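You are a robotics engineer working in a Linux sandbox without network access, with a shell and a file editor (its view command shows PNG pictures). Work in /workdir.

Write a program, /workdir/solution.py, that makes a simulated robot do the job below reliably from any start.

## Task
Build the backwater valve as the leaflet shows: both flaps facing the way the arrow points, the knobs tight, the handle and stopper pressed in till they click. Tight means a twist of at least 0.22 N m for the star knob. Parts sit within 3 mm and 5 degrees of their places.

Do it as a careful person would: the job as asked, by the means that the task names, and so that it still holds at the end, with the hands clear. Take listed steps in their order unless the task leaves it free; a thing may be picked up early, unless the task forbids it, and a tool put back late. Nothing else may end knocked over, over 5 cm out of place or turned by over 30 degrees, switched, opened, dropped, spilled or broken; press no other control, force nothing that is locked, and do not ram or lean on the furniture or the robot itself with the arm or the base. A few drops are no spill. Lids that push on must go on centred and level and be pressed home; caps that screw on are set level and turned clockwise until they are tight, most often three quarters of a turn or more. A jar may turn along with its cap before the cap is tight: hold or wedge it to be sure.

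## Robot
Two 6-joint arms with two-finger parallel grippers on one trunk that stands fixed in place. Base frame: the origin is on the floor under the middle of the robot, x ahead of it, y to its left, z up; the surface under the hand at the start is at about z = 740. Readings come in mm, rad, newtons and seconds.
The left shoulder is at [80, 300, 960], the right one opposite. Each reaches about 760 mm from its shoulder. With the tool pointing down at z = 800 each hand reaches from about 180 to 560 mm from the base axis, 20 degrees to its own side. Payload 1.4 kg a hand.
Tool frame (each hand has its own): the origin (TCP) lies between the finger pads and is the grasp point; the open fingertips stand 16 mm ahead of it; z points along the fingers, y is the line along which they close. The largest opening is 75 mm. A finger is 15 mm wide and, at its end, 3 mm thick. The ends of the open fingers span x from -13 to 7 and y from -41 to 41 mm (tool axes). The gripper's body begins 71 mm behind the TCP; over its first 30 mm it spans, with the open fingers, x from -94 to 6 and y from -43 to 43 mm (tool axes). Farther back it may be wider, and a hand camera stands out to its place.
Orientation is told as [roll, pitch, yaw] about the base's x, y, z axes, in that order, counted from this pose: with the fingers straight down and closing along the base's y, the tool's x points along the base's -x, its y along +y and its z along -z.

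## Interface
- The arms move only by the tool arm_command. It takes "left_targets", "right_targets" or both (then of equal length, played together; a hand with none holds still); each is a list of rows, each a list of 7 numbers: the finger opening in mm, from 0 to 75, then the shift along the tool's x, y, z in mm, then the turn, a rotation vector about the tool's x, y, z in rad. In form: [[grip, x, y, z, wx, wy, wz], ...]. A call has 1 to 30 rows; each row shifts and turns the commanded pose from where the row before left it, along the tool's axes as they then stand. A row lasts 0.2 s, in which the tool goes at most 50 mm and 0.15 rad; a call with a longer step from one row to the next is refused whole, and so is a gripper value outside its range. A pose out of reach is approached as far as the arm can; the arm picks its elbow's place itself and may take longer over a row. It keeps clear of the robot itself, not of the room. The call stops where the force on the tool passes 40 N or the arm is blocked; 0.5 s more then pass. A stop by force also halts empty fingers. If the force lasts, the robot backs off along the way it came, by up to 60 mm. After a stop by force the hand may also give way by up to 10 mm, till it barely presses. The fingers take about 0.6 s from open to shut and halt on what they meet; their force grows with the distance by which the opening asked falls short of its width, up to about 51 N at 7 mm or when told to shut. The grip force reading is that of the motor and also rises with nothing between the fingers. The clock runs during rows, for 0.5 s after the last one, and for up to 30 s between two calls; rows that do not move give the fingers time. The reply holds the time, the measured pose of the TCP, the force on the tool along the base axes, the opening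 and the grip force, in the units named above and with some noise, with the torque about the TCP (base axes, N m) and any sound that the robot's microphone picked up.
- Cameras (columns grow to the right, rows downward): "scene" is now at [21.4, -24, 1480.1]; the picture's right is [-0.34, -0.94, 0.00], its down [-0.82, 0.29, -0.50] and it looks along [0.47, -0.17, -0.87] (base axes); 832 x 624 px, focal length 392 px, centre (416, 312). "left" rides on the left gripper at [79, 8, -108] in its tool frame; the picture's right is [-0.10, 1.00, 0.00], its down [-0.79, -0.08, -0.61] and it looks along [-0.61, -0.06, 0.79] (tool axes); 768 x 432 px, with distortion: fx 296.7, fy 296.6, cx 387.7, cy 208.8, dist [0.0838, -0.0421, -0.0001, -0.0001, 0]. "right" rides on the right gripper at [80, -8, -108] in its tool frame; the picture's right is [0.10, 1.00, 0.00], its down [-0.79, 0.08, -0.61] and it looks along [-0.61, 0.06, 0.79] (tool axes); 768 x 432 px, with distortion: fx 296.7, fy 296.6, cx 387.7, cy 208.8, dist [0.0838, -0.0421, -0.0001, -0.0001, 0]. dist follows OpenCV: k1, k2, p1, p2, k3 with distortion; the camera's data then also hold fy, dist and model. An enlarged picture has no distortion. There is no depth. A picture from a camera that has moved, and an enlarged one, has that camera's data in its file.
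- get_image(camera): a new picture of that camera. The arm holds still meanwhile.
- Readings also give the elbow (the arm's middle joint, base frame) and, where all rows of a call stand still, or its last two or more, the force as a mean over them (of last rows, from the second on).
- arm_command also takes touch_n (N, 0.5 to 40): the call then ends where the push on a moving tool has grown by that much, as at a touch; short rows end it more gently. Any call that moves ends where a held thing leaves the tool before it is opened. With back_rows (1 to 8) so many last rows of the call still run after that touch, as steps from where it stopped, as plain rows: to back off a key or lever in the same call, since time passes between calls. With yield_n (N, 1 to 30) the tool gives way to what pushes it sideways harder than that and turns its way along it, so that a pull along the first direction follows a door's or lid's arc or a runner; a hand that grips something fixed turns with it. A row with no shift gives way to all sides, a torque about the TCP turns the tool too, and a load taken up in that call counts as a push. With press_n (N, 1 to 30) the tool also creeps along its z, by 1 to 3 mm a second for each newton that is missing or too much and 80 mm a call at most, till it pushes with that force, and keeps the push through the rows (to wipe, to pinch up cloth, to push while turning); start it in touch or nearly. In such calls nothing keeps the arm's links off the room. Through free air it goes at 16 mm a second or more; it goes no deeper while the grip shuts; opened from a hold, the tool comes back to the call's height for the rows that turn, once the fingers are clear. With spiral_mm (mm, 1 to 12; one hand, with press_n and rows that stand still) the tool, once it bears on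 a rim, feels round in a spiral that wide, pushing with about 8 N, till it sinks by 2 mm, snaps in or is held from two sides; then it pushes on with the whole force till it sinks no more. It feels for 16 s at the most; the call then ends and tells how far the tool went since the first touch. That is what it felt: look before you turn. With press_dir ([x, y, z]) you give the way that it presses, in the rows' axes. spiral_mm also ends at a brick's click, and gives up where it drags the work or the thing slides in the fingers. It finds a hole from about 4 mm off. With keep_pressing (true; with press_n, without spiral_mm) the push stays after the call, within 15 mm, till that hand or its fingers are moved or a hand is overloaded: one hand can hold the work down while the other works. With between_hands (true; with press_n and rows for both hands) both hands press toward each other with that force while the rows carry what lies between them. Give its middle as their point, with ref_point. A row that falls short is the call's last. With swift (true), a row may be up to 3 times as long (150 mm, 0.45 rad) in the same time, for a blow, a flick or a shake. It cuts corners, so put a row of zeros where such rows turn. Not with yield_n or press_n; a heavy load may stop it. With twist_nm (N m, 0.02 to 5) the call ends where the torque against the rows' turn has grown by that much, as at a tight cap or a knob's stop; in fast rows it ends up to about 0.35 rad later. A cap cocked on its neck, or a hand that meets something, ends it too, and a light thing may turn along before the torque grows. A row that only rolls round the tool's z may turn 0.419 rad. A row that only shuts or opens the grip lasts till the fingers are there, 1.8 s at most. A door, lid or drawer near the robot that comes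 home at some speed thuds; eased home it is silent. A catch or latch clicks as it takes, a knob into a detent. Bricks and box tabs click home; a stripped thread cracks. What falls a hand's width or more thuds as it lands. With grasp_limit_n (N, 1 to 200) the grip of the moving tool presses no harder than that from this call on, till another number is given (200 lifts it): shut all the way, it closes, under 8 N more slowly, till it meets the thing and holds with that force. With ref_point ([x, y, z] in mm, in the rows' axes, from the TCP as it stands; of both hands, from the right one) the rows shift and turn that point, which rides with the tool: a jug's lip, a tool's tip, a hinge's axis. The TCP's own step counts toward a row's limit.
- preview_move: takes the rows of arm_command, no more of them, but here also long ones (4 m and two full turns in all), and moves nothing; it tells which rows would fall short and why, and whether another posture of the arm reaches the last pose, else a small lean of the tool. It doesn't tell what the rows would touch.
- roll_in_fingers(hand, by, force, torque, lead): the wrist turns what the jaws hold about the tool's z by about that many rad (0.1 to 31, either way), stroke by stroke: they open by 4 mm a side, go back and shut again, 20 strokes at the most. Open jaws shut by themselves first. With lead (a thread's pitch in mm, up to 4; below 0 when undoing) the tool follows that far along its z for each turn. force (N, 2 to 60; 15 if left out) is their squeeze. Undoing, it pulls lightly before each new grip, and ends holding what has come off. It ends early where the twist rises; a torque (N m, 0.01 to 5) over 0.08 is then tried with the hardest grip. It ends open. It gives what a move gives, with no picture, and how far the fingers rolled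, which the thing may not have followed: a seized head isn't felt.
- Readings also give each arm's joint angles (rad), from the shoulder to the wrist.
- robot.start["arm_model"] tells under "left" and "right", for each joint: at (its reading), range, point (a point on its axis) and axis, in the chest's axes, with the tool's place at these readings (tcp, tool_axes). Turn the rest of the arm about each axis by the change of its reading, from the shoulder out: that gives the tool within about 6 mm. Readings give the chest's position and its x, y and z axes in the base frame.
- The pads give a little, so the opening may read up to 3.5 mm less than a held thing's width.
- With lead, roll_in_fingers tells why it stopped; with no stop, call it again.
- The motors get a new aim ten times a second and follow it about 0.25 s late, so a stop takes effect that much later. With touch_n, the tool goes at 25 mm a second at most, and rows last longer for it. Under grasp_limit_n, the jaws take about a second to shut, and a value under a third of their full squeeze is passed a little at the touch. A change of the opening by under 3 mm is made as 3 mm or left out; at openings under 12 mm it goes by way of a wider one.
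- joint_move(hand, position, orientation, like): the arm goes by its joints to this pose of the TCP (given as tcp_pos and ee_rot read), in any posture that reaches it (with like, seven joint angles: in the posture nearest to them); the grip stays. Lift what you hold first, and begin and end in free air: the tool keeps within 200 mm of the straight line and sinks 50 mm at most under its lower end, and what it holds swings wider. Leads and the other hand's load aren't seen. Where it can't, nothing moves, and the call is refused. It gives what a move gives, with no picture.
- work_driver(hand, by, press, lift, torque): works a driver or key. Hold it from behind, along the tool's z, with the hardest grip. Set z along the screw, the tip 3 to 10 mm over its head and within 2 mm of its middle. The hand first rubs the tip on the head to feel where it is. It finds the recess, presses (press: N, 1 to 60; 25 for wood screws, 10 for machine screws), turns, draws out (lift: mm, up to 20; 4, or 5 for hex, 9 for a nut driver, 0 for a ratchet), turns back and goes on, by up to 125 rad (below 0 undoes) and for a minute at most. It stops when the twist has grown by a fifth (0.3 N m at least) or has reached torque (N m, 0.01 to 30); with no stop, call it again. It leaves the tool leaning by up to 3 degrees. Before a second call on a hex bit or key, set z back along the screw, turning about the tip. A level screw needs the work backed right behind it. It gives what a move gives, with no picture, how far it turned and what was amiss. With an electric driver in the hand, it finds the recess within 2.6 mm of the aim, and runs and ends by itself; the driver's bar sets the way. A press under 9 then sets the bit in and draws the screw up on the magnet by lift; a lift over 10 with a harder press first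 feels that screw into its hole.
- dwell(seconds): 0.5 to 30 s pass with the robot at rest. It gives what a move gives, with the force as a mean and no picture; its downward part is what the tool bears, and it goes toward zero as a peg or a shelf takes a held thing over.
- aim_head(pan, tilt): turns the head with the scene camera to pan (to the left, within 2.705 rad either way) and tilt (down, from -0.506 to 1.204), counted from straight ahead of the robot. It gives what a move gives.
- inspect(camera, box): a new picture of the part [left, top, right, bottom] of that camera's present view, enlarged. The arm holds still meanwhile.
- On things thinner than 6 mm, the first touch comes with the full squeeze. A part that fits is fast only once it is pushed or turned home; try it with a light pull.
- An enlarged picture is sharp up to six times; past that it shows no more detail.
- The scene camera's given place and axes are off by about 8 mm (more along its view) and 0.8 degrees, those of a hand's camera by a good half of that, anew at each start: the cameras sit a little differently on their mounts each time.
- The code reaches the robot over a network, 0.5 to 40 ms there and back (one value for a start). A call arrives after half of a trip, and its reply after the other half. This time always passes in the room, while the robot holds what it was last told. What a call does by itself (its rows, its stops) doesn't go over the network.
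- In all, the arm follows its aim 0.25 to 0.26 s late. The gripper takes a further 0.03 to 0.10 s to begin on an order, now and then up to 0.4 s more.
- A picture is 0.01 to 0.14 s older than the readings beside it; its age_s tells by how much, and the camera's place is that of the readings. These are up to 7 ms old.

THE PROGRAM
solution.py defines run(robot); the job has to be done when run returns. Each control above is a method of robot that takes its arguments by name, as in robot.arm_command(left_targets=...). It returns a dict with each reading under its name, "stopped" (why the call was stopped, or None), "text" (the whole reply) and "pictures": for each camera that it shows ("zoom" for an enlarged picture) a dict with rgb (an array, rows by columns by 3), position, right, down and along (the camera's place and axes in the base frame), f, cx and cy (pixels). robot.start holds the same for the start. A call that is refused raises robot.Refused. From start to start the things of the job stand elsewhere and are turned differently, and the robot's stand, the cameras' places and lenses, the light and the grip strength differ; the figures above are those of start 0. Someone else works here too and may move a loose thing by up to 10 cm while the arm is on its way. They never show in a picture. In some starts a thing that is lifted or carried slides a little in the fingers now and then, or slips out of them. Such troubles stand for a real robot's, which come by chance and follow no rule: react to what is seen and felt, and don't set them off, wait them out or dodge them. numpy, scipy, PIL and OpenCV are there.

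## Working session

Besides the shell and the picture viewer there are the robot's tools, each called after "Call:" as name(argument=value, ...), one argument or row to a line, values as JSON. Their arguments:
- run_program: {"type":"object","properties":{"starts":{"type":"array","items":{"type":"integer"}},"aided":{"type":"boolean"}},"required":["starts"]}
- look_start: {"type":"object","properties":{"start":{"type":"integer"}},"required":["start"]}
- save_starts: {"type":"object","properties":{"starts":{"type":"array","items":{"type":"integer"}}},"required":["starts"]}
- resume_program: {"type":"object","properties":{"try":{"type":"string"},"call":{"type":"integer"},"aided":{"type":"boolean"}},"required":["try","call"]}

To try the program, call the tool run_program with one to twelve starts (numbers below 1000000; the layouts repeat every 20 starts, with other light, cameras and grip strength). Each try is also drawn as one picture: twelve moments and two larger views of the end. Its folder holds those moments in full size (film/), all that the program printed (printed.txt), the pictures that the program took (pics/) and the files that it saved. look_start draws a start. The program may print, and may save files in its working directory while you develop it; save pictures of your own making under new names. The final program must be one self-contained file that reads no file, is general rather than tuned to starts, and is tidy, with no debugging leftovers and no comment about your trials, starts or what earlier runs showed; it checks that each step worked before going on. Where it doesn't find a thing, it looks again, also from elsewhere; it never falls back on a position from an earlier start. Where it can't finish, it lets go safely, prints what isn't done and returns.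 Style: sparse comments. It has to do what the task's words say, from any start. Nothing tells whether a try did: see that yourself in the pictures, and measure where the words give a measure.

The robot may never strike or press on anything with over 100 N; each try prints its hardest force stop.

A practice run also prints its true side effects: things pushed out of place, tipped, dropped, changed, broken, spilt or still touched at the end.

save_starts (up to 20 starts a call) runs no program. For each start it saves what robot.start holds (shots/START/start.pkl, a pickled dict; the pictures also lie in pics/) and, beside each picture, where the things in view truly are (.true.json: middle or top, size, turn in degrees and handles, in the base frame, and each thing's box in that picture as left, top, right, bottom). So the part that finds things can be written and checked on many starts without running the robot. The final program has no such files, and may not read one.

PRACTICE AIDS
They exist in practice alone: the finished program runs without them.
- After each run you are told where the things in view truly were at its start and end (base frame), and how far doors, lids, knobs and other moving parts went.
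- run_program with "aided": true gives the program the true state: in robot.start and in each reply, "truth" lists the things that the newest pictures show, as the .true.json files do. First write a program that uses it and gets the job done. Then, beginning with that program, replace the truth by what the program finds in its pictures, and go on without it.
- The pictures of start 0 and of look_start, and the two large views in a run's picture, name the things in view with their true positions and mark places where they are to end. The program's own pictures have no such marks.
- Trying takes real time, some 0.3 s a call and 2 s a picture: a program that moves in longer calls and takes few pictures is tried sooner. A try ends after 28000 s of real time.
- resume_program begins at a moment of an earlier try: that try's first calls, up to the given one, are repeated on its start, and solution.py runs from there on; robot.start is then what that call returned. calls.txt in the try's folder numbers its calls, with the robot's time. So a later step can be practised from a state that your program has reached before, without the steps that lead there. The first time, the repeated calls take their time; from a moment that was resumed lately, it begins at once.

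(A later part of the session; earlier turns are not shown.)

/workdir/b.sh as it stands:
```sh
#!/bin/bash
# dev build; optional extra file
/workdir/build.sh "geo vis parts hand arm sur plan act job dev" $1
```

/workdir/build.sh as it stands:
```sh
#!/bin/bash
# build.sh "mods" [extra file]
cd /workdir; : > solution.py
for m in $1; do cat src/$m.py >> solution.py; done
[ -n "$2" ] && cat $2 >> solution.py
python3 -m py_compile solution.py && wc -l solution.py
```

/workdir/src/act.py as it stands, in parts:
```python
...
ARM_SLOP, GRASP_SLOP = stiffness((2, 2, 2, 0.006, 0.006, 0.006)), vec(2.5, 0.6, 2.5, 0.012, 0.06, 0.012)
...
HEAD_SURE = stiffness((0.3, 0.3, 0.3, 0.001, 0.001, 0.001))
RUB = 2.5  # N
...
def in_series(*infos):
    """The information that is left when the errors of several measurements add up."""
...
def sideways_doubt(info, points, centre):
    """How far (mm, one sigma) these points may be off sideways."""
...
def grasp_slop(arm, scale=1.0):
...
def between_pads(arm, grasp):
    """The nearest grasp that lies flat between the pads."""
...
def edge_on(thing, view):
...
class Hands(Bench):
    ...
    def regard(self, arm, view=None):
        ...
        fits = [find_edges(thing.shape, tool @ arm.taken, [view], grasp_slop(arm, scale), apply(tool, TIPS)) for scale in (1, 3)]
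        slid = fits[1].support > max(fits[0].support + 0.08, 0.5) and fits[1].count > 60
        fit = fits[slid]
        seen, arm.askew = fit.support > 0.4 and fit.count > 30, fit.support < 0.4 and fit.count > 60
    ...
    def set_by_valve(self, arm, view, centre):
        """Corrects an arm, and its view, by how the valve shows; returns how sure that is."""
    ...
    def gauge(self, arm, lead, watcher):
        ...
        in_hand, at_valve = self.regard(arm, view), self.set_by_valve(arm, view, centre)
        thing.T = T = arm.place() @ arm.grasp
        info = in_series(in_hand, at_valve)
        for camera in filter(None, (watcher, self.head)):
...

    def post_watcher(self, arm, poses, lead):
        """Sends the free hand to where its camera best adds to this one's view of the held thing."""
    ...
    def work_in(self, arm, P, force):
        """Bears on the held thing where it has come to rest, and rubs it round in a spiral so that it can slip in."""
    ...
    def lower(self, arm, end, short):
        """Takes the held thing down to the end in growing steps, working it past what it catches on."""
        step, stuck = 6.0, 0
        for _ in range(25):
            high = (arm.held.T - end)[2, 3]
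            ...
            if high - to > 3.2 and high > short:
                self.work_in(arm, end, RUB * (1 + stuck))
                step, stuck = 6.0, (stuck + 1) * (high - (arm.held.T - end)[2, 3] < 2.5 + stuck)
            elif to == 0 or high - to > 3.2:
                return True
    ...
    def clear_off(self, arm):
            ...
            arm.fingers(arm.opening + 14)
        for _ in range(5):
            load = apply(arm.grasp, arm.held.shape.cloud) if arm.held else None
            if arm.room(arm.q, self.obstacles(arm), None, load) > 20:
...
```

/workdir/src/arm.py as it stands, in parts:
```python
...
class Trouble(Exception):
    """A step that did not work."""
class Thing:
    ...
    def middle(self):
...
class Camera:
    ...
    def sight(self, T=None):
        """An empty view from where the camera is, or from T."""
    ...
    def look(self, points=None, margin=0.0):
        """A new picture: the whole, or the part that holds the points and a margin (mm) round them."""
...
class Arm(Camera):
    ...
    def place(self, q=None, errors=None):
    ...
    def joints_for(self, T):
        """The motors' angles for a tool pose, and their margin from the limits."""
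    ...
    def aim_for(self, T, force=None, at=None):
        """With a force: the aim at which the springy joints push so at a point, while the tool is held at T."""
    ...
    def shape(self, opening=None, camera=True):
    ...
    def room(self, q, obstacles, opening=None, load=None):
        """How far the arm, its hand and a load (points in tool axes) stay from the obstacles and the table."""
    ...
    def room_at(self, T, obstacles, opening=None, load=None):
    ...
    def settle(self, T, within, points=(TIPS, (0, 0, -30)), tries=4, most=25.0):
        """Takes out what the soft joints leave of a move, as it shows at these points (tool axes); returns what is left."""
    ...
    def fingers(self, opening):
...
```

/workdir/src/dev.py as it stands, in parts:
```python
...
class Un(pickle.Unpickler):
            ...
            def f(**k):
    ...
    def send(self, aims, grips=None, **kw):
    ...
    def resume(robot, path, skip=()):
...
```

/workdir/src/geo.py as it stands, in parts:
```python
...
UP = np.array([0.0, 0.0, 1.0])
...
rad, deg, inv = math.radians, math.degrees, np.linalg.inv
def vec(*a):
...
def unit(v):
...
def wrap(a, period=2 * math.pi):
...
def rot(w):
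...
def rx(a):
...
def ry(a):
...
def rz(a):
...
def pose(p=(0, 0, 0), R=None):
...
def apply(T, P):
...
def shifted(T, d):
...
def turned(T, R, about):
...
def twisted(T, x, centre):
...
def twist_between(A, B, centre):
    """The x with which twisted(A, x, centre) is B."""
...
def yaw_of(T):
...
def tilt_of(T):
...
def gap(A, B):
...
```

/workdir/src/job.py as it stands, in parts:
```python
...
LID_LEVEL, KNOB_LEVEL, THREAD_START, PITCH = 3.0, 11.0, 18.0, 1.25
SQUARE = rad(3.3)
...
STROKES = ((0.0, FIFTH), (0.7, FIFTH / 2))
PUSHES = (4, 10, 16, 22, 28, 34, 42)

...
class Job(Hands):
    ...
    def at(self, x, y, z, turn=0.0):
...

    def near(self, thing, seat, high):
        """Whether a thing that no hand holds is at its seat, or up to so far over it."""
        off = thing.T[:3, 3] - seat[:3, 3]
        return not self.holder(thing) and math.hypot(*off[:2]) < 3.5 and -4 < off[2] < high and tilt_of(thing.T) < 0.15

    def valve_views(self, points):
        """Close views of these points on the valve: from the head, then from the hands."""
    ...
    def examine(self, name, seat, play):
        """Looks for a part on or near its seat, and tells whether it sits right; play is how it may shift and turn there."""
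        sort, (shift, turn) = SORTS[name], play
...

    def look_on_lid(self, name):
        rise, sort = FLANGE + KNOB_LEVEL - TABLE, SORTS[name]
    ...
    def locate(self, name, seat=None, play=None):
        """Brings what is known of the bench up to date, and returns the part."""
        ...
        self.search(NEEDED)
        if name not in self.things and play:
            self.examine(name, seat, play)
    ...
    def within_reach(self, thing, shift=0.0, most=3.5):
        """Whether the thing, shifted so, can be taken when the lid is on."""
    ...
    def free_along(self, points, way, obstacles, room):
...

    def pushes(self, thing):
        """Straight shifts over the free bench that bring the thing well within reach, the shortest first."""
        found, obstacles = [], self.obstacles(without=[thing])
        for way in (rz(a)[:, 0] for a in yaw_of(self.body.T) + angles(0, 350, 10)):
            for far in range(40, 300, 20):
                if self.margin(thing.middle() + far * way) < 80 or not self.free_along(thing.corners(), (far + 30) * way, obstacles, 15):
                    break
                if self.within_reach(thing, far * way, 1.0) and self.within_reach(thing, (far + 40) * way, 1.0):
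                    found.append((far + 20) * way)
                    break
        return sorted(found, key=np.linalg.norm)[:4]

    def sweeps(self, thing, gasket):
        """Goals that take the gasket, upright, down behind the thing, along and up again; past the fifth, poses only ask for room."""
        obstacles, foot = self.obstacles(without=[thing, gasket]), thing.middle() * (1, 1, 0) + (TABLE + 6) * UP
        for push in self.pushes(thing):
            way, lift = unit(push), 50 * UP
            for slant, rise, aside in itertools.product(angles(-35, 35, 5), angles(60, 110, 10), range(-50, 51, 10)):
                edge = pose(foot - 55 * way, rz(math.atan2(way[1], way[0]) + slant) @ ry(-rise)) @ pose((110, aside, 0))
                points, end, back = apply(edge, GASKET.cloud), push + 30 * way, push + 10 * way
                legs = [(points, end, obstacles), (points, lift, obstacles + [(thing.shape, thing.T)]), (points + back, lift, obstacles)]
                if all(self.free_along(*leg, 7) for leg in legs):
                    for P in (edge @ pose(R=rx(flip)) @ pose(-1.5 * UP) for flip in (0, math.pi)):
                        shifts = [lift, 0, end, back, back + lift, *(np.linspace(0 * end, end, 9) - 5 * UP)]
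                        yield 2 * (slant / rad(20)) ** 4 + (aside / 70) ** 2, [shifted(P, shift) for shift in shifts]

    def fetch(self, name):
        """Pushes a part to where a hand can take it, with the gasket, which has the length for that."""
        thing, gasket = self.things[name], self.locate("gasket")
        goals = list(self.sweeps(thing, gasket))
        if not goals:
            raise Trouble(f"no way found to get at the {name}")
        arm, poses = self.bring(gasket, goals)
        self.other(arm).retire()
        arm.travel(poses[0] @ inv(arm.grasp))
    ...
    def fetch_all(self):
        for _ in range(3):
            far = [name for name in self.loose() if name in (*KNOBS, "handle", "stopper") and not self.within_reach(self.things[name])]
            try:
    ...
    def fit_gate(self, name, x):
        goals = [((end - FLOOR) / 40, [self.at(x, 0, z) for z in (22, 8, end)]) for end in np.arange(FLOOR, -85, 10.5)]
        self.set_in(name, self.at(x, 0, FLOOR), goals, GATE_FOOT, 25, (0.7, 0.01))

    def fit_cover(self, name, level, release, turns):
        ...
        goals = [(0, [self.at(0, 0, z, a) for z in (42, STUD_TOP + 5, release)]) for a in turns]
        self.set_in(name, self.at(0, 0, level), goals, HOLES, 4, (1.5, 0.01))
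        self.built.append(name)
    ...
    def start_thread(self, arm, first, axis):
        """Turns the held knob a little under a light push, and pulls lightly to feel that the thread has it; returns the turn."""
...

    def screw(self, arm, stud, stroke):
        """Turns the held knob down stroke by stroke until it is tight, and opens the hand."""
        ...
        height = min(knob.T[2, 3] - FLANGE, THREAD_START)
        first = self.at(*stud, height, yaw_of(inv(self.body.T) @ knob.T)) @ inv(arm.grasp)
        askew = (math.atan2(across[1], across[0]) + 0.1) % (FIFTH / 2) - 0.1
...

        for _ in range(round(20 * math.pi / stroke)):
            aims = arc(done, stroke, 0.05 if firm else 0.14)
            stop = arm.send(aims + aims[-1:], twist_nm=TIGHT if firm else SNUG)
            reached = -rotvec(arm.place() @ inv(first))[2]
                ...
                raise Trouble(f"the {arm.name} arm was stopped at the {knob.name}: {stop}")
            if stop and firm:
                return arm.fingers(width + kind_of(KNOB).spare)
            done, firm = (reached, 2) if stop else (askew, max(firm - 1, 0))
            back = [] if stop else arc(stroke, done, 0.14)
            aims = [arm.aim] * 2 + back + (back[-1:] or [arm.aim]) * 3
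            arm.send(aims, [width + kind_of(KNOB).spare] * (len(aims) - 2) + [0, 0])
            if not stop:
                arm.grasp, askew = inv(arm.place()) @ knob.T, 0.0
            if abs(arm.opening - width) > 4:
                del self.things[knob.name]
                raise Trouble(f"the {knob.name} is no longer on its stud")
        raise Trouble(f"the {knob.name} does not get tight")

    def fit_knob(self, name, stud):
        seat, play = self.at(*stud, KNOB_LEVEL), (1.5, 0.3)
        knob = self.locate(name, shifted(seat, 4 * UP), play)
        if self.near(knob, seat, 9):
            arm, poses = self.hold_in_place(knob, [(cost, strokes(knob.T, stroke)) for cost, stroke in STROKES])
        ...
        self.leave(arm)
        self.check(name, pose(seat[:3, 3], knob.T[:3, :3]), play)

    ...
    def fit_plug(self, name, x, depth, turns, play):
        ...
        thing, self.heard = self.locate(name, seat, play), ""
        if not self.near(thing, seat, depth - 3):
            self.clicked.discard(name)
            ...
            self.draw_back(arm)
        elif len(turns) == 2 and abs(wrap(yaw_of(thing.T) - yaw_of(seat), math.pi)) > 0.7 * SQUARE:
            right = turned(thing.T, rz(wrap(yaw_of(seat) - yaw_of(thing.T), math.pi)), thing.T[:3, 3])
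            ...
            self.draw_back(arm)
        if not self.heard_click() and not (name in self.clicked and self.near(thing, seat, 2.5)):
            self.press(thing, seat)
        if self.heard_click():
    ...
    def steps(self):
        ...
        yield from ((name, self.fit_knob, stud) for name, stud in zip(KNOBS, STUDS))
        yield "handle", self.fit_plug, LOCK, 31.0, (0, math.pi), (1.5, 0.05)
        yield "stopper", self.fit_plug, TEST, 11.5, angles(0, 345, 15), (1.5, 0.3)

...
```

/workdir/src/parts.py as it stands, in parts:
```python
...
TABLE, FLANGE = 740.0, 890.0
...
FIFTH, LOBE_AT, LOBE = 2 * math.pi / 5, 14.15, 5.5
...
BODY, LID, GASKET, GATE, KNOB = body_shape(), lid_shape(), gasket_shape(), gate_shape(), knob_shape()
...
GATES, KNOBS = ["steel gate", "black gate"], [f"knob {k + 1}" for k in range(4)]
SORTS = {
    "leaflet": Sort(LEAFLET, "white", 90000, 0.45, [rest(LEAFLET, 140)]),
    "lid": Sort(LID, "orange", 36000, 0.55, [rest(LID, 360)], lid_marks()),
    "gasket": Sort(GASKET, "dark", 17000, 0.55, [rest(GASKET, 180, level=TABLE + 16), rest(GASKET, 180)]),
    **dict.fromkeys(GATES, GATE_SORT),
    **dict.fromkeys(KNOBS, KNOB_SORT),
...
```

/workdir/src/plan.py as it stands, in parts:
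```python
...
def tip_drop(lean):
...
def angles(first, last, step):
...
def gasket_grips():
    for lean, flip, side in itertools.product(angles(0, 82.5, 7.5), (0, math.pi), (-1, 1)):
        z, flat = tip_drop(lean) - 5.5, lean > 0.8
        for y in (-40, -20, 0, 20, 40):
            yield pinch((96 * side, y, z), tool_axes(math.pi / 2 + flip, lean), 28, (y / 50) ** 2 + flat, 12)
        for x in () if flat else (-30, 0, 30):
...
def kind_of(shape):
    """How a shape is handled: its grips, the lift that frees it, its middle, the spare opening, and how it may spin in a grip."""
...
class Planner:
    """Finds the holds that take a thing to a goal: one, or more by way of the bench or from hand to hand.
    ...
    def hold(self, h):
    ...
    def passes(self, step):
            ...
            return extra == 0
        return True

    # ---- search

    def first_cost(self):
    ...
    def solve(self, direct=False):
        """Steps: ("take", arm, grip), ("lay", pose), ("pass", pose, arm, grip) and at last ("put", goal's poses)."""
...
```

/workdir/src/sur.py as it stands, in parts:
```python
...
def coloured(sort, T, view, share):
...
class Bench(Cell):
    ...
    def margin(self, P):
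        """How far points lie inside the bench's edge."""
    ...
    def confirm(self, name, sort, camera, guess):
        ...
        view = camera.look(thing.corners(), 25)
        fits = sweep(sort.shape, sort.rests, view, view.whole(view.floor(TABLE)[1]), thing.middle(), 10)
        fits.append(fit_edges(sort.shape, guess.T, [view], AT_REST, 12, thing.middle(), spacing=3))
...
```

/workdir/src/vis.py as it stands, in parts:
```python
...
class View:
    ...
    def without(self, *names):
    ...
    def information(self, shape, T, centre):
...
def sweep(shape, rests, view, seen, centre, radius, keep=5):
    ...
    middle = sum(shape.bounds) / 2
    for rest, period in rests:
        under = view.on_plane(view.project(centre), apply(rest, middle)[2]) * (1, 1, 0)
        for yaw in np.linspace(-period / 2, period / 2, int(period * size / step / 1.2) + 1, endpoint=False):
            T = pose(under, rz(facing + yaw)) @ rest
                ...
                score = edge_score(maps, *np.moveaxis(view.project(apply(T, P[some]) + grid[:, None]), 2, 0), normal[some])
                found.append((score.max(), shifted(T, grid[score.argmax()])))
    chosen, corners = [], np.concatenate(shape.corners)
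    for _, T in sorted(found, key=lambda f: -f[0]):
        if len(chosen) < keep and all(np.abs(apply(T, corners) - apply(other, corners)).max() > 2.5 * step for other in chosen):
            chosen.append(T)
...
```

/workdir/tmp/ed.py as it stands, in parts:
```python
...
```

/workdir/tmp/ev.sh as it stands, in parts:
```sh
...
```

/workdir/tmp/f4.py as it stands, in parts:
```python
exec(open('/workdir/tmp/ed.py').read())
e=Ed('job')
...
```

View /workdir/shots/8/pics/000_scene.png

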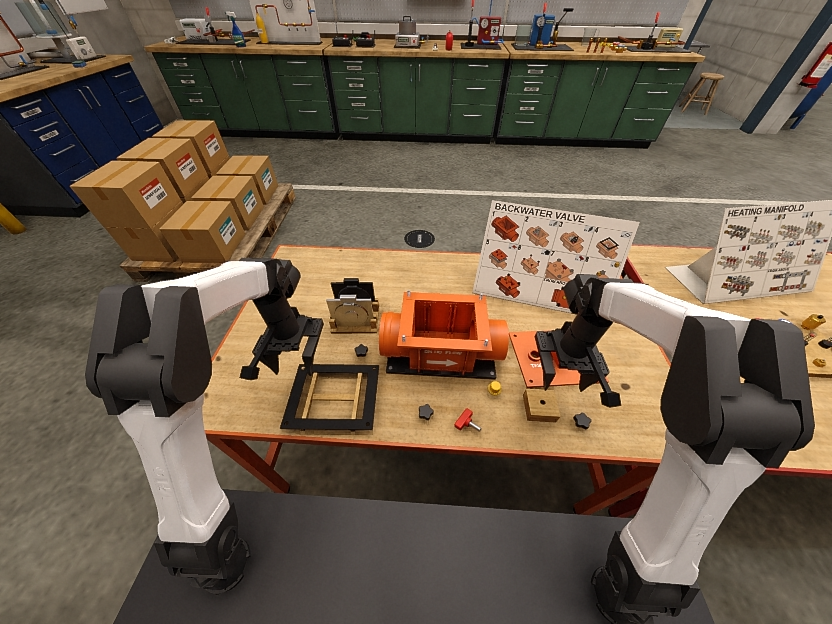

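```bash
cd /workdir; cat > tmp/p1.py <<'E'
exec(open('tmp/ed.py').read())
e=Ed('act')
e('''        slid = fits[1].support > max(fits[0].support + 0.08, 0.5) and fits[1].count > 60
''','''        slid = fits[1].support > max(fits[0].support + 0.08, 0.5) and fits[1].count > max(60, 0.9 * fits[0].count * (fits[0].support > 0.5))
''')
e.between('''        thing.T = T = arm.place() @ arm.grasp
''','''    def post_watcher''','''        found = T = arm.place() @ arm.grasp
        info, unseen = in_series(in_hand, at_valve), edge_on(thing, arm.sight())
        for camera in filter(None, (watcher, self.head)):
            gain = in_series(camera.sight().without(thing.name).information(thing.shape, T, centre), HEAD_SURE)
            gain = gain * (not edge_on(thing, camera.sight()))
            if camera is watcher or sideways_doubt(info + gain, points, centre) < sideways_doubt(info, points, centre) - 0.06:
                view, sure = camera.look(focus, 50), HEAD_SURE
                if camera is watcher:
                    sure = watcher.sure = self.set_by_valve(watcher, view, centre)
                view = view.without(thing.name)
                fit = find_edges(thing.shape, found, [view], in_series(info, sure) / 2, centre, spacing=4)
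                if camera is watcher and unseen:
                    slid = find_edges(thing.shape, found, [view], in_series(info, sure, grasp_slop(arm, 3)), centre, spacing=4)
                    fit = slid if slid.support > fit.support + 0.08 else fit
                    if fit.support < 0.42:
                        self.check_swing(arm, watcher)
                if fit.support > 0.4:
                    found, info = fit.T, info + in_series(fit.info, sure)
        slid_by = np.linalg.solve(in_hand, in_series(in_hand, at_valve) @ twist_between(T, found, centre))
        arm.grasp = inv(arm.place()) @ twisted(T, slid_by, centre)
        arm.taken = between_pads(arm, arm.grasp)
        arm.grasp = arm.taken if unseen else arm.grasp
        thing.T, arm.local = found, found @ inv(arm.place() @ arm.grasp) @ arm.local

    def check_swing(self, arm, watcher):
        """Looks whether the held thing has swung round between the pads."""
        thing, tool, centre = arm.held, arm.place(), apply(arm.place(), TIPS)
        view = watcher.look(centre, 190).without(thing.name)
        starts = [turned(tool @ arm.grasp, rot(a * tool[:3, 1]), centre) for a in angles(-75, 75, 15)]
        fits = [find_edges(thing.shape, T, [view], in_series(grasp_slop(arm, 2), ARM_SLOP), centre, spacing=4) for T in starts]
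        fit = max(fits, key=lambda fit: fit.support * (fit.count > 60))
        if fit.support > 0.5 and gap(fit.T, thing.T)[1] > 0.15:
            arm.grasp = arm.taken = between_pads(arm, inv(tool) @ fit.T)
            raise Trouble(f"the {thing.name} has swung in the fingers")

''')
e('''        step, stuck = 6.0, 0
        for _ in range(25):''','''        step, stuck, worked = 6.0, 0, 0
        for _ in range(25):''')
e('''                self.work_in(arm, end, RUB * (1 + stuck))
                step, stuck = 6.0, (stuck + 1) * (high - (arm.held.T - end)[2, 3] < 2.5 + stuck)
''','''                if stuck == 3 or worked == 4:
                    break
                self.work_in(arm, end, RUB * (1 + stuck))
                step, stuck, worked = 6.0, (stuck + 1) * (high - (arm.held.T - end)[2, 3] < 2.5 + stuck), worked + 1
''')
e('''                return True
            if stuck == 3:
                break
''','''                return True
''')
e=Ed('plan')
e('''        z, flat = tip_drop(lean) - 5.5, lean > 0.8
''','''        z, flat, edge_on = tip_drop(lean) - 5.5, lean > 0.8, 0.85 < lean < 1
''')
e("(y / 50) ** 2 + flat, 12)","(y / 50) ** 2 + flat + edge_on, 12)")
e=Ed('sur')
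e("thing.middle(), 10)","thing.middle(), 22)")
e=Ed('vis')
e('''    for rest, period in rests:
        under''','''    for rest, period in rests:
        found.append([])
        under''')
e("found.append((score.max(), shifted(T, grid[score.argmax()])))","found[-1].append((score.max(), shifted(T, grid[score.argmax()])))")
e('''    chosen, corners = [], np.concatenate(shape.corners)
    for _, T in sorted(found, key=lambda f: -f[0]):
        if len(chosen) < keep and''','''    chosen, corners = [max(some, key=lambda f: f[0])[1] for some in found if some], np.concatenate(shape.corners)
    for _, T in sorted(sum(found, []), key=lambda f: -f[0]):
        if len(chosen) < keep + len(rests) - 1 and''')
e=Ed('job')
e('''PUSHES = (4,''','''# How a part may lie off its seat: along x, y and z (mm), and about them (rad).
GATE_PLAY, COVER_PLAY = vec(0.7, 0.7, 6, 0.02, 0.02, 0.01), vec(1.5, 1.5, 6, 0.02, 0.02, 0.01)
HANDLE_PLAY, ROUND_PLAY = vec(1.5, 1.5, 6, 0.007, 0.007, 0.05), vec(1.5, 1.5, 6, 0.007, 0.007, 0.3)
SLIDES_AT = rad(15)
PUSHES = (4,''')
e('''    def near(self, thing, seat, high):''','''    def near(self, thing, seat, high, wide=3.5):''')
e("math.hypot(*off[:2]) < 3.5 and","math.hypot(*off[:2]) < wide and")
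e.between('''        """Looks for a part on or near its seat''','''    def look_on_lid''','''        """Looks for a part on or near its seat, and tells whether it sits right."""
        sort, is_round = SORTS[name], play is ROUND_PLAY
        corners, thing = np.concatenate(sort.shape.corners), self.things.pop(name, None) or Thing(name, sort.shape, seat)
        for view in (view.without(name) for view in self.valve_views(apply(seat, corners))):
            fit = find_edges(sort.shape, seat, [view], play, keep=5, spacing=3)
            if fit.support > 0.5 and coloured(sort, fit.T, view, 0.4):
                thing.T, self.things[name] = fit.T, thing
                right = pose(seat[:3, 3], rz(yaw_of(fit.T if is_round else seat)))
                off = thing.corners() - apply(right, corners)
                level = -5 < off[:, 2].min() and off[:, 2].max() < 2.6
                if level and np.linalg.norm(off[:, :2], axis=1).max() < 3 and gap(fit.T, right)[1] < SQUARE:
                    if not is_round:
                        thing.T = fit_edges(sort.shape, fit.T, [view], play * (1, 1, 0.02, 0.05, 0.05, 1), 3, prior=right, spacing=3).T
                    return True
        return False

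''')
e("if name not in self.things and play:","if name not in self.things and seat is not None:")
e("GATE_FOOT, 25, (0.7, 0.01))","GATE_FOOT, 25, GATE_PLAY)")
e("HOLES, 4, (1.5, 0.01))","HOLES, 4, COVER_PLAY)")
e('''        seat, play = self.at(*stud, KNOB_LEVEL), (1.5, 0.3)
        knob = self.locate(name, shifted(seat, 4 * UP), play)
        if self.near(knob, seat, 9):''','''        seat = self.at(*stud, KNOB_LEVEL)
        knob = self.locate(name, shifted(seat, 4 * UP), ROUND_PLAY)
        if self.near(knob, seat, 9, 6):''')
e("knob.T[:3, :3]), play)","knob.T[:3, :3]), ROUND_PLAY)")
e("(0, math.pi), (1.5, 0.05)","(0, math.pi), HANDLE_PLAY")
e("angles(0, 345, 15), (1.5, 0.3)","angles(0, 345, 15), ROUND_PLAY")
e("if not self.near(thing, seat, depth - 3):","if not self.near(thing, seat, depth - 3, 6):")
e("elif len(turns) == 2 and","elif play is HANDLE_PLAY and")
e("self.near(thing, seat, 2.5)):\n            self.press","self.near(thing, seat, 2.5, 6)):\n            self.press")
# screwing
e('''    def screw(self, arm, stud, stroke):''','''    def head_start(self, arm, T, axis, stroke):
        """How far behind this pose the strokes best begin, to keep clear of the arm's limits."""
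        obstacles, opening = self.obstacles(arm), arm.hold.width + kind_of(KNOB).spare

        def cost(back):
            ends = [turned(T, rz(back - a), axis) for a in (0, stroke)]
            cramped = min(arm.room_at(end, obstacles, opening) for end in ends) < 1.5
            return max(0.25 - min(arm.joints_for(end)[1] for end in ends), 0) + 0.2 * abs(back) + 0.2 * cramped

        return min(np.arange(-0.2, min(stroke - 0.42, 0.4), 0.04), key=cost)

    def screw(self, arm, stud, stroke):''')
e.between('''        first = self.at(*stud, height, yaw''','''        for _ in range(round(20''','''        T = self.at(*stud, height, yaw_of(inv(self.body.T) @ knob.T)) @ inv(arm.grasp)
        askew = (math.atan2(across[1], across[0]) + 0.1) % (FIFTH / 2) - 0.1
        axis, sunk, firm = self.at(*stud, height)[:3, 3], 0.0, 0
        back = self.head_start(arm, shifted(T, (KNOB_LEVEL - height) * UP), axis, stroke)
        first, done = turned(T, rz(back), axis), back + self.start_thread(arm, T, axis)

        def arc(start, end, step):
            T = shifted(first, -min(sunk, height - KNOB_LEVEL) * UP)
            return [turned(T, rz(-a), axis) for a in np.linspace(start, end, int(abs(end - start) / step) + 2)[1:]]

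''')
e('''            aims = arc(done, stroke, 0.05 if firm else 0.14)
''','''            aims = [arm.aim_for(T) for T in arc(done, stroke, 0.05 if firm else 0.14)]
''')
e.between('''            if stop and firm:''','''            if abs(arm.opening - width) > 4''','''            arm.fingers(width + kind_of(KNOB).spare)
            if stop and firm:
                return
            done, firm = (reached, 2) if stop else (askew, max(firm - 1, 0))
            if not stop:
                poses = arc(stroke, done, 0.14)
                arm.send([arm.aim_for(T) for T in poses + poses[-1:]])
                arm.settle(poses[-1], 2.0, tries=1)
                arm.grasp, askew = inv(poses[-1]) @ knob.T, 0.0
            arm.fingers(0)
''')
# sweeps
e.between('''    def pushes(self, thing):''','''    def fetch(self''','''    def pushes(self, thing):
        """Straight shifts over the free bench towards where the thing can well be taken, each with how far off it still ends."""
        obstacles, points, found = self.obstacles(without=[thing]), thing.corners(), []
        grid = vec(*itertools.product(range(-260, 261, 20), range(-260, 261, 20), [0]))
        grid = grid[(np.linalg.norm(grid, axis=1) < 262) & (self.margin(thing.middle() + grid) > 80)]
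        good = [shift for shift in grid if self.free_along(points + shift, 0 * shift, obstacles, 10) and self.within_reach(thing, shift, 1.0)]

        def off(shift):
            return np.sort(np.linalg.norm(np.array(good) - shift, axis=1))[:7].mean()

        for way in (rz(a)[:, 0] for a in angles(0, 350, 10) if good):
            free = [far for far in range(40, 261, 20) if self.free_along(points, (far + 10) * way, obstacles, 12)]
            best = min(free, key=lambda far: off(far * way), default=0)
            found += [(off(far * way), far * way) for far in (best, 0.6 * best) if off(far * way) < off(0 * way) - 20]
        return sorted(found, key=lambda push: push[0])[:14]

    def sweeps(self, thing, gasket):
        """Goals that take the gasket, upright, down behind the thing, along and up again; past the fifth, poses only ask for room."""
        obstacles, foot = self.obstacles(without=[thing, gasket]), thing.middle() * (1, 1, 0) + (TABLE + 6) * UP
        for (off, push), slant in itertools.product(self.pushes(thing), angles(-35, 35, 5)):
            drift = slant - np.clip(slant, -SLIDES_AT, SLIDES_AT)
            way, facing, lift = rz(-drift) @ unit(push), rz(math.atan2(push[1], push[0]) + slant - drift), 50 * UP
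            end = way * (55 + (push @ facing[:, 0] - 20) / math.cos(slant))
            for rise, aside in itertools.product(angles(60, 110, 10), range(-70, 71, 10)):
                edge = pose(foot - 55 * way, facing @ ry(-rise)) @ pose((110, aside, 0))
                points, back = apply(edge, GASKET.cloud), end - 20 * way
                wide = max(abs(apply(inv(edge), P)[1]) for P in (foot - 25 * way, foot + push - end))
                legs = [(points, end, obstacles), (points, lift, obstacles + [(thing.shape, thing.T)]), (points + back, lift, obstacles)]
                if wide < 68 and all(self.free_along(*leg, 7) for leg in legs):
                    for P in (edge @ pose(R=rx(flip)) @ pose(-1.5 * UP) for flip in (0, math.pi)):
                        shifts = [lift, 0, end, back, back + lift, *(np.linspace(0 * end, end, 9) - 5 * UP)]
                        yield off / 15 + (slant / rad(25)) ** 2 + (wide / 70) ** 2, [shifted(P, shift) for shift in shifts]

''')
e('''        for _ in range(3):
            far = ''','''        for _ in range(5):
            far = ''')
E
python3 tmp/p1.py && cat > tmp/t10.py <<'E'
exec(open('/workdir/tmp/ld.py').read());exec(open('/workdir/tmp/map.py').read())
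exec('def desc(p):'+open('/workdir/tmp/plantest.py').read().split('def desc(p):')[1].split('def goals')[0])
from PIL import Image
c=state(sys.argv[1]);k=c.things['knob 1'];g=c.things['gasket']
for t in c.things.values(): t.missed=[]
if len(sys.argv)>2: k.T=c.at(*map(float,sys.argv[2].split(',')),-150)
ex=[]
for r in range(4):
    t=time.time();print('knob',(inv(c.body.T)@k.T)[:3,3].round(),c.within_reach(k))
    if c.within_reach(k): break
    G=list(c.sweeps(k,g));print(len(G),round(time.time()-t))
    pl=Planner(c,g,G);p=pl.solve();P=p[-1][1]
    R=(inv(c.body.T)@P[1])[:3,:3];n=R[:,2]*(1,1,0);end=(P[2]-P[1])[:3,3];d=end@c.body.T[:3,:3];n=unit(n*np.sign(n@d))
    a,b=math.atan2(n[1],n[0]),math.atan2(d[1],d[0]);s=wrap(a-b);th=a-np.clip(s,-SLIDES_AT,SLIDES_AT)
    far=((np.linalg.norm(d)-55)*math.cos(s)+20)/math.cos(a-th)
    print(round(pl.total,1),desc(p),'normal',round(deg(a)),'travel',round(deg(b)),'tilt',round(deg(tilt_of(P[1]))),'far',round(far),round(time.time()-t))
    ex+=[(GASKET,P[j],(0,0,255)) for j in (1,2)]+[(KNOB,k.T,(255,0,0))]
    k.T=shifted(k.T,c.body.T[:3,:3]@rz(th)[:,0]*far)
    arm,grip=([s for s in p if s[0] in('take','pass')] or [(0,arm,grip)] if r else [s for s in p if s[0] in('take','pass')])[-1][-2:]
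    for a_ in c.arms: a_.held=None
    g.T=P[4];arm.held=g;arm.hold=grip;arm.grasp=inv(grip.T)
Image.fromarray(topdown(c,ex,0.9)[100:620,300:1200]).save('/workdir/tmp/m'+sys.argv[1].split('start')[1][:2].strip('/')+'.png')
E
(python3 tmp/t10.py /workdir/runs/027_start8/state_182.pkl > tmp/o1.txt 2>&1 & python3 tmp/t10.py /workdir/runs/025_start18/state_184.pkl > tmp/o2.txt 2>&1; wait); cat tmp/o1.txt tmp/o2.txt; nproc
```

```text
knob [  22.  173. -150.] False
2516 26
6.9 Rw28([96,-40,1] 45) put-41 s0 normal 34 travel 9 tilt 80 far 140 35
knob [ 154.  219. -150.] False
0 16
Traceback (most recent call last):
  File "/workdir/tmp/t10.py", line 12, in <module>
    pl=Planner(c,g,G);p=pl.solve();P=p[-1][1]
                        ~~~~~~~~^^
  File "<string>", line 132, in solve
  File "<string>", line 1786, in solve
  File "<string>", line 1779, in best
  File "<string>", line 1748, in chain
ValueError: zero-size array to reduction operation minimum which has no identity
knob [ -20.  154. -150.] False
2328 35
7.0 Rw28([96,-40,1] 45) put-41 s0 normal 36 travel 21 tilt 80 far 180 46
knob [ 148.  218. -150.] False
12 17
9.8 lay[474. 225.] Lw28([-96,0,-4] 0) PASS t71 Rw28([96,0,-2] 15) put-39 s0 normal -54 travel -19 tilt 90 far 100 22
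knob [ 226.  155. -150.] True
2
```

```bash
cd /workdir; cat > tmp/t11.py <<'E'
exec(open('/workdir/tmp/ld.py').read())
exec('def desc(p):'+open('/workdir/tmp/plantest.py').read().split('def desc(p):')[1].split('def goals')[0])
c=state(sys.argv[1]);k=c.things['knob 1'];g=c.things['gasket']
for t in c.things.values(): t.missed=[]
if len(sys.argv)>2: k.T=c.at(*map(float,sys.argv[2].split(',')),-150)
PP=c.pushes(k)
for off,push in PP:
    c.pushes=lambda t:[(0,push)]
    G=list(c.sweeps(k,g));d=(push@c.body.T[:3,:3]).round()[:2]
    if not G: print(round(off),d,'none');continue
    try:
        pl=Planner(c,g,G);p=pl.solve();P=p[-1][1]
        R=(inv(c.body.T)@P[1])[:3,:3];n=R[:,2]*(1,1,0);end=(P[2]-P[1])[:3,3]@c.body.T[:3,:3];n=unit(n*np.sign(n@end))
        print(round(off),d,len(G),round(pl.total,1),desc(p),'normal',round(deg(math.atan2(n[1],n[0]))),'travel',round(deg(math.atan2(end[1],end[0]))),'tilt',round(deg(tilt_of(P[1]))))
    except Trouble: print(round(off),d,len(G),'no plan')
E
(python3 tmp/t11.py /workdir/runs/027_start8/state_182.pkl > tmp/o1.txt 2>&1 & python3 tmp/t11.py /workdir/runs/025_start18/state_184.pkl > tmp/o2.txt 2>&1; wait); cat tmp/o1.txt; echo; cat tmp/o2.txt
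```

```text
20 [177. -35.] none
22 [220.  -4.] none
33 [132.  -3.] 8 no plan
42 [158.  25.] 8 6.5 Lw28([-96,0,-4] 0) PASS t89 Rw28([96,-20,1] 75) put-46 s0 normal 24 travel -6 tilt 70
42 [149. -58.] none
54 [106. -21.] 60 no plan
66 [132.  45.] 218 2.5 Rw28([96,-40,1] 45) put-41 s0 normal 34 travel 9 tilt 80
70 [95. 15.] 440 4.6 Lw28([-96,0,-4] 0) PASS t79 Rw28([96,20,1] 60) put-39 s0 normal 4 travel 9 tilt 90
72 [ 90. -35.] 50 5.1 Lw28([-96,0,-4] 0) PASS t71 Rw28([96,20,-1] 23) put-39 s0 normal -36 travel -11 tilt 90
81 [ 86. -52.] 76 5.7 Lw28([-96,0,-4] 0) PASS t78 Rw28([96,-20,0] 38) put-39 s0 normal -46 travel -21 tilt 90
89 [79. 27.] 554 2.5 Rw28([96,-40,1] 45) put-41 s0 normal 34 travel 9 tilt 80
90 [105.  58.] 414 1.2 Rw28([96,-40,1] 45) put-41 s0 normal 44 travel 29 tilt 80
104 [ 60. -53.] 166 4.3 Lw26([0,-77,-4] 0) lay[409. 245.] Lw28([96,40,1] 45) put-41 s0 normal -56 travel -31 tilt 80
107 [63. 35.] 522 1.0 Rw28([96,-20,1] 45) put-41 s0 normal 44 travel 29 tilt 80

20 [240.   3.] none
20 [217. -36.] none
34 [216.  41.] 24 4.7 Rw28([96,-40,1] 52) put-46 s0 normal 26 travel 1 tilt 70
39 [-177.  -33.] 190 5.4 Lw28([-96,0,-4] 0) PASS t80 Rw28([96,40,1] 45) put-39 s0 normal -179 travel -169 tilt 90
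63 [144.   2.] 208 4.3 Lw28([-96,0,-4] 0) PASS t80 Rw28([96,20,1] 45) put-39 s0 normal -4 travel 1 tilt 90
64 [-160.   -2.] 368 5.7 Lw28([-96,0,-4] 0) PASS t80 Rw28([96,40,1] 45) put-41 s0 normal 166 travel -174 tilt 80
68 [168.  63.] 186 2.4 Rw28([96,-40,1] 45) put-41 s0 normal 36 travel 21 tilt 80
78 [130. -21.] 66 5.6 Lw28([-96,0,-4] 0) PASS t79 Rw28([96,40,1] 60) put-41 s0 normal -9 travel -9 tilt 80
79 [130.  24.] 268 4.3 Rw28([96,-40,1] 52) put-46 s0 normal 26 travel 11 tilt 70
88 [-106.  -20.] 262 4.7 Lw28([-96,0,-4] 0) PASS t80 Rw28([96,20,1] 68) put-39 s0 normal -169 travel -169 tilt 90
91 [-158.   26.] 372 6.0 Lw28([-96,0,-4] 0) PASS t80 Rw28([96,40,1] 45) put-41 s0 normal 156 travel -179 tilt 80
94 [-94. -35.] 156 4.0 Rw28([96,-40,1] 52) put-41 s0 normal -144 travel -159 tilt 80
98 [113. -40.] 48 5.1 Lw28([-96,0,-4] 0) PASS t80 Rw28([96,40,1] 45) put-41 s0 normal -34 travel -14 tilt 80
101 [138.  82.] 180 1.9 Rw28([96,-20,1] 45) put-41 s0 normal 46 travel 21 tilt 80
```

```bash
cd /workdir; cat > tmp/p2.py <<'E'
exec(open('tmp/ed.py').read())
e=Ed('job')
e('''            return np.sort(np.linalg.norm(np.array(good) - shift, axis=1))[:7].mean()
''','''            """A way back towards the robot counts threefold, as it is the hard one."""
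            ways = np.array(good) - shift
            return np.sort(np.linalg.norm(ways, axis=1) - 2 * np.minimum(ways @ unit(thing.middle() * (1, 1, 0)), 0))[:7].mean()
''')
E
python3 tmp/p2.py; (python3 tmp/t10.py /workdir/runs/027_start8/state_182.pkl > tmp/o1.txt 2>&1 & python3 tmp/t10.py /workdir/runs/025_start18/state_184.pkl > tmp/o2.txt 2>&1; wait); tail -n 12 tmp/o1.txt tmp/o2.txt
```

```text
==> tmp/o1.txt <==
knob [  22.  173. -150.] False
2962 24
9.8 Lw28([-96,0,-4] 0) PASS t80 Rw28([96,0,1] 68) put-39 s0 normal 4 travel -1 tilt 90 far 96 75
knob [ 118.  171. -150.] False
1020 18
5.5 put-39 s0 normal 14 travel -16 tilt 90 far 60 22
knob [ 178.  170. -150.] True

==> tmp/o2.txt <==
knob [ -20.  154. -150.] False
2398 32
9.0 Rw28([96,-40,1] 52) put-46 s0 normal 26 travel 11 tilt 70 far 180 44
knob [ 157.  188. -150.] False
888 21
5.3 put-40 s0 normal -104 travel -89 tilt 100 far 40 24
knob [ 157.  148. -150.] True
```

```bash
cd /workdir; cat > tmp/e28.py <<'E'
def run(robot): resume(robot,'/workdir/runs/027_start8/state_182.pkl', KNOBS[2:])
E
./b.sh tmp/e28.py
```

```text
2714 solution.py
```

Call:
resume_program(
  try="027_start8",
  call=182,
  aided=true,
)

```text
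start 8: the program ran to its end; ended at 1774 s after 647 calls; force stops 0; side effects: none; picture: runs/028_start8/film.png
truly, at the start (base frame, mm): steel flap gate middle [643.0, 226.0, 815.0], turned -176.0 degrees; black flap gate middle [713.0, 231.0, 815.0], turned -176.0 degrees; lid gasket middle [411.0, 234.0, 757.0], turned -87.0 degrees; backwater valve lid middle [577.0, -368.0, 758.0], turned -83.0 degrees; star knob middle [550.0, 185.0, 753.0], turned -64.0 degrees; star knob middle [381.0, -381.0, 753.0], turned -15.0 degrees; star knob middle [379.0, -2.0, 753.0], turned 59.0 degrees; locking handle middle [359.0, -112.0, 752.0], turned 144.0 degrees; test stopper middle [455.0, -180.0, 756.0], turned 74.0 degrees; lever block middle [415.0, -290.0, 757.0], turned -90.0 degrees; gasket rest middle [411.0, 234.0, 748.0], turned -87.0 degrees; gate rack middle [683.0, 229.0, 762.0], turned 4.0 degrees
truly, at the end (base frame, mm): steel flap gate middle [571.0, 2.0, 823.0], turned -90.0 degrees; black flap gate middle [570.0, -68.0, 823.0], turned -90.0 degrees; backwater valve lid middle [570.0, -41.0, 911.0], turned -90.0 degrees; star knob middle [648.0, 58.0, 914.0], turned 68.0 degrees; star knob middle [646.0, -138.0, 914.0], turned -158.0 degrees; star knob middle [381.0, -381.0, 753.0], turned -15.0 degrees; star knob middle [379.0, -2.0, 753.0], turned 59.0 degrees; locking handle middle [570.0, -99.0, 912.0], turned 90.0 degrees; test stopper middle [570.0, 23.0, 917.0], turned 114.0 degrees
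the knob 1 does not sit in its place; trying again
built
```

```bash
cd /workdir; tmp/ev.sh 028_start8 182 900 'examine|scan|pivot' | grep -v "scan scene" | cut -c1-190 | head -70
```

```text
 182 0s === STEP gasket
 184 0s PLAN gasket 9.8: (take left w28([-96,0,-4] 0)) (pass <-23.2,-120.4,250.9 y-89 t80> right w28([96,0,1] 68)) put <95.7,192.8,-34.0 y4 t90>
 194 418s PLAN gasket 9.8: (pass <-23.2,-120.4,250.9 y-89 t80> right w28([96,0,1] 68)) put <95.7,192.8,-34.0 y4 t90>
 211 489s PLAN gasket 6.6: put <95.7,192.8,-34.0 y4 t90>
 225 548s scan left
 230 556s PLAN gasket 5.9: put <159.1,178.7,-35.4 y14 t100>
 246 617s PLAN gasket 4.7: put <194.5,170.5,-35.9 y134 t80>
 262 685s PLAN gasket 4.2: (pass <-171.8,-187.3,242.0 y118 t95> left w28([-96,0,0] 38)) put <-0.0,0.0,8.5 y0 t0>
 279 741s PLAN gasket 0.2: put <-0.0,0.0,8.5 y0 t0>
 303 790s examine gasket <-0.0,0.0,0.0 y0 t0> [1.5 1.5 6. 0.02 0.02 0.01]
 304 790s ~ examine GASKET sup 0.88 n 962 moved [ 1.3 0.7 -0.8 0. 0. -0.1]
 304 790s `examine -> True 
 304 790s === STEP lid
 306 790s PLAN lid 0.0: (take right w14([-3,11,18] 52)) put <-0.0,0.0,3.0 y0 t0>
 317 806s PLAN lid 0.0: put <-0.0,0.0,3.0 y0 t0>
 350 854s examine lid <-0.0,0.0,3.0 y0 t0> [1.5 1.5 6. 0.02 0.02 0.01]
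 351 854s ~ examine LID sup 0.83 n 1350 moved [-0.2 -0.8 0.7 -0.1 0. -0.2]
 351 854s `examine -> True 
 351 854s === STEP knob 1
 353 854s PLAN knob 1 0.5: (take left w37([1,1,12] 52)) put <-97.0,77.0,18.0 y120 t0>
 364 874s PLAN knob 1 0.4: put <-97.0,77.0,18.0 y120 t0>
 459 1053s STOPPED the torque grew by the amount asked
 462 1057s STOPPED the torque grew by the amount asked
 468 1074s examine knob 1 <-97.0,77.0,11.0 y-24 t0> [1.5 1.5 6. 0.01 0.01 0.3 ]
 469 1074s ~ examine KNOB sup 0.89 n 156 moved [0.4 0. 3.6 0.1 0.1 7.3]
 472 1086s ~ examine KNOB sup 0.87 n 141 moved [ 0.4 0. 4.1 -0.1 0.3 6.9]
 477 1103s ~ examine KNOB sup 0.84 n 151 moved [ 0.4 -0.4 3.7 0.3 0. 6.8]
 477 1103s `examine -> False 
 478 1103s PLAN knob 1 0.8: (take left w37([-1,0,12] 52)) put <-96.7,77.2,14.7 y-90 t0>
 489 1121s STOPPED the torque grew by the amount asked
 540 1218s STOPPED the torque grew by the amount asked
 547 1227s STOPPED the torque grew by the amount asked
 551 1237s examine knob 1 <-97.0,77.0,11.0 y160 t0> [1.5 1.5 6. 0.01 0.01 0.3 ]
 552 1237s ~ examine KNOB sup 0.92 n 136 moved [ 0.6 0. 0.3 -0. 0.1 -2.3]
 552 1237s `examine -> True 
 552 1237s === STEP knob 2
 553 1237s PLAN knob 2 0.2: (take right w37([1,1,12] 52)) put <97.0,77.0,18.0 y48 t0>
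 565 1255s PLAN knob 2 0.3: put <97.0,77.0,18.0 y48 t0>
 708 1521s STOPPED the torque grew by the amount asked
 711 1524s STOPPED the torque grew by the amount asked
 715 1540s examine knob 2 <97.0,77.0,11.0 y80 t0> [1.5 1.5 6. 0.01 0.01 0.3 ]
 716 1540s ~ examine KNOB sup 0.91 n 135 moved [ 0.5 -0.3 0.2 -0.1 0.1 -4.3]
 716 1540s `examine -> True 
 716 1540s === STEP handle
 717 1540s PLAN handle 3.3: (take left w56([0,-3,50] 98)) (lay <-366.6,-183.4,-133.7 y-68 t98>) (take left w56([0,-3,48] 98)) put <58.9,0.3,-5.9 y180 t0>
 728 1572s PLAN handle 3.0: (lay <-486.1,-144.3,-133.7 y-77 t98>) (take left w56([0,-3,48] 98)) put <58.9,0.3,-5.9 y180 t0>
 736 1592s PLAN handle 0.2: (take left w56([0,-7,48] 98)) put <58.9,0.3,-5.9 y180 t0>
 747 1611s PLAN handle 0.0: put <58.9,0.3,-5.9 y180 t0>
 776 1680s TEXT heard: snap
 779 1689s examine handle <58.8,0.3,-7.9 y-0 t0> [1.5 1.5 6. 0.01 0.01 0.05]
 780 1689s ~ examine HANDLE sup 0.82 n 140 moved [-1.4 0.2 2.5 -0.1 0.1 -0. ]
 780 1689s `examine -> True 
 780 1689s === STEP stopper
 781 1689s PLAN stopper 0.0: (take left w26([0,0,24] 52)) put <-63.1,0.5,13.5 y-0 t0>
 792 1711s PLAN stopper 0.0: put <-63.1,0.5,13.5 y-0 t0>
 824 1764s TEXT heard: snap
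 828 1774s examine stopper <-63.2,0.5,11.5 y-0 t0> [1.5 1.5 6. 0.01 0.01 0.3 ]
 829 1774s ~ examine STOPPER sup 0.82 n 232 moved [-0. -0. 0.2 0. -0.2 0.6]
 829 1774s `examine -> True 
```

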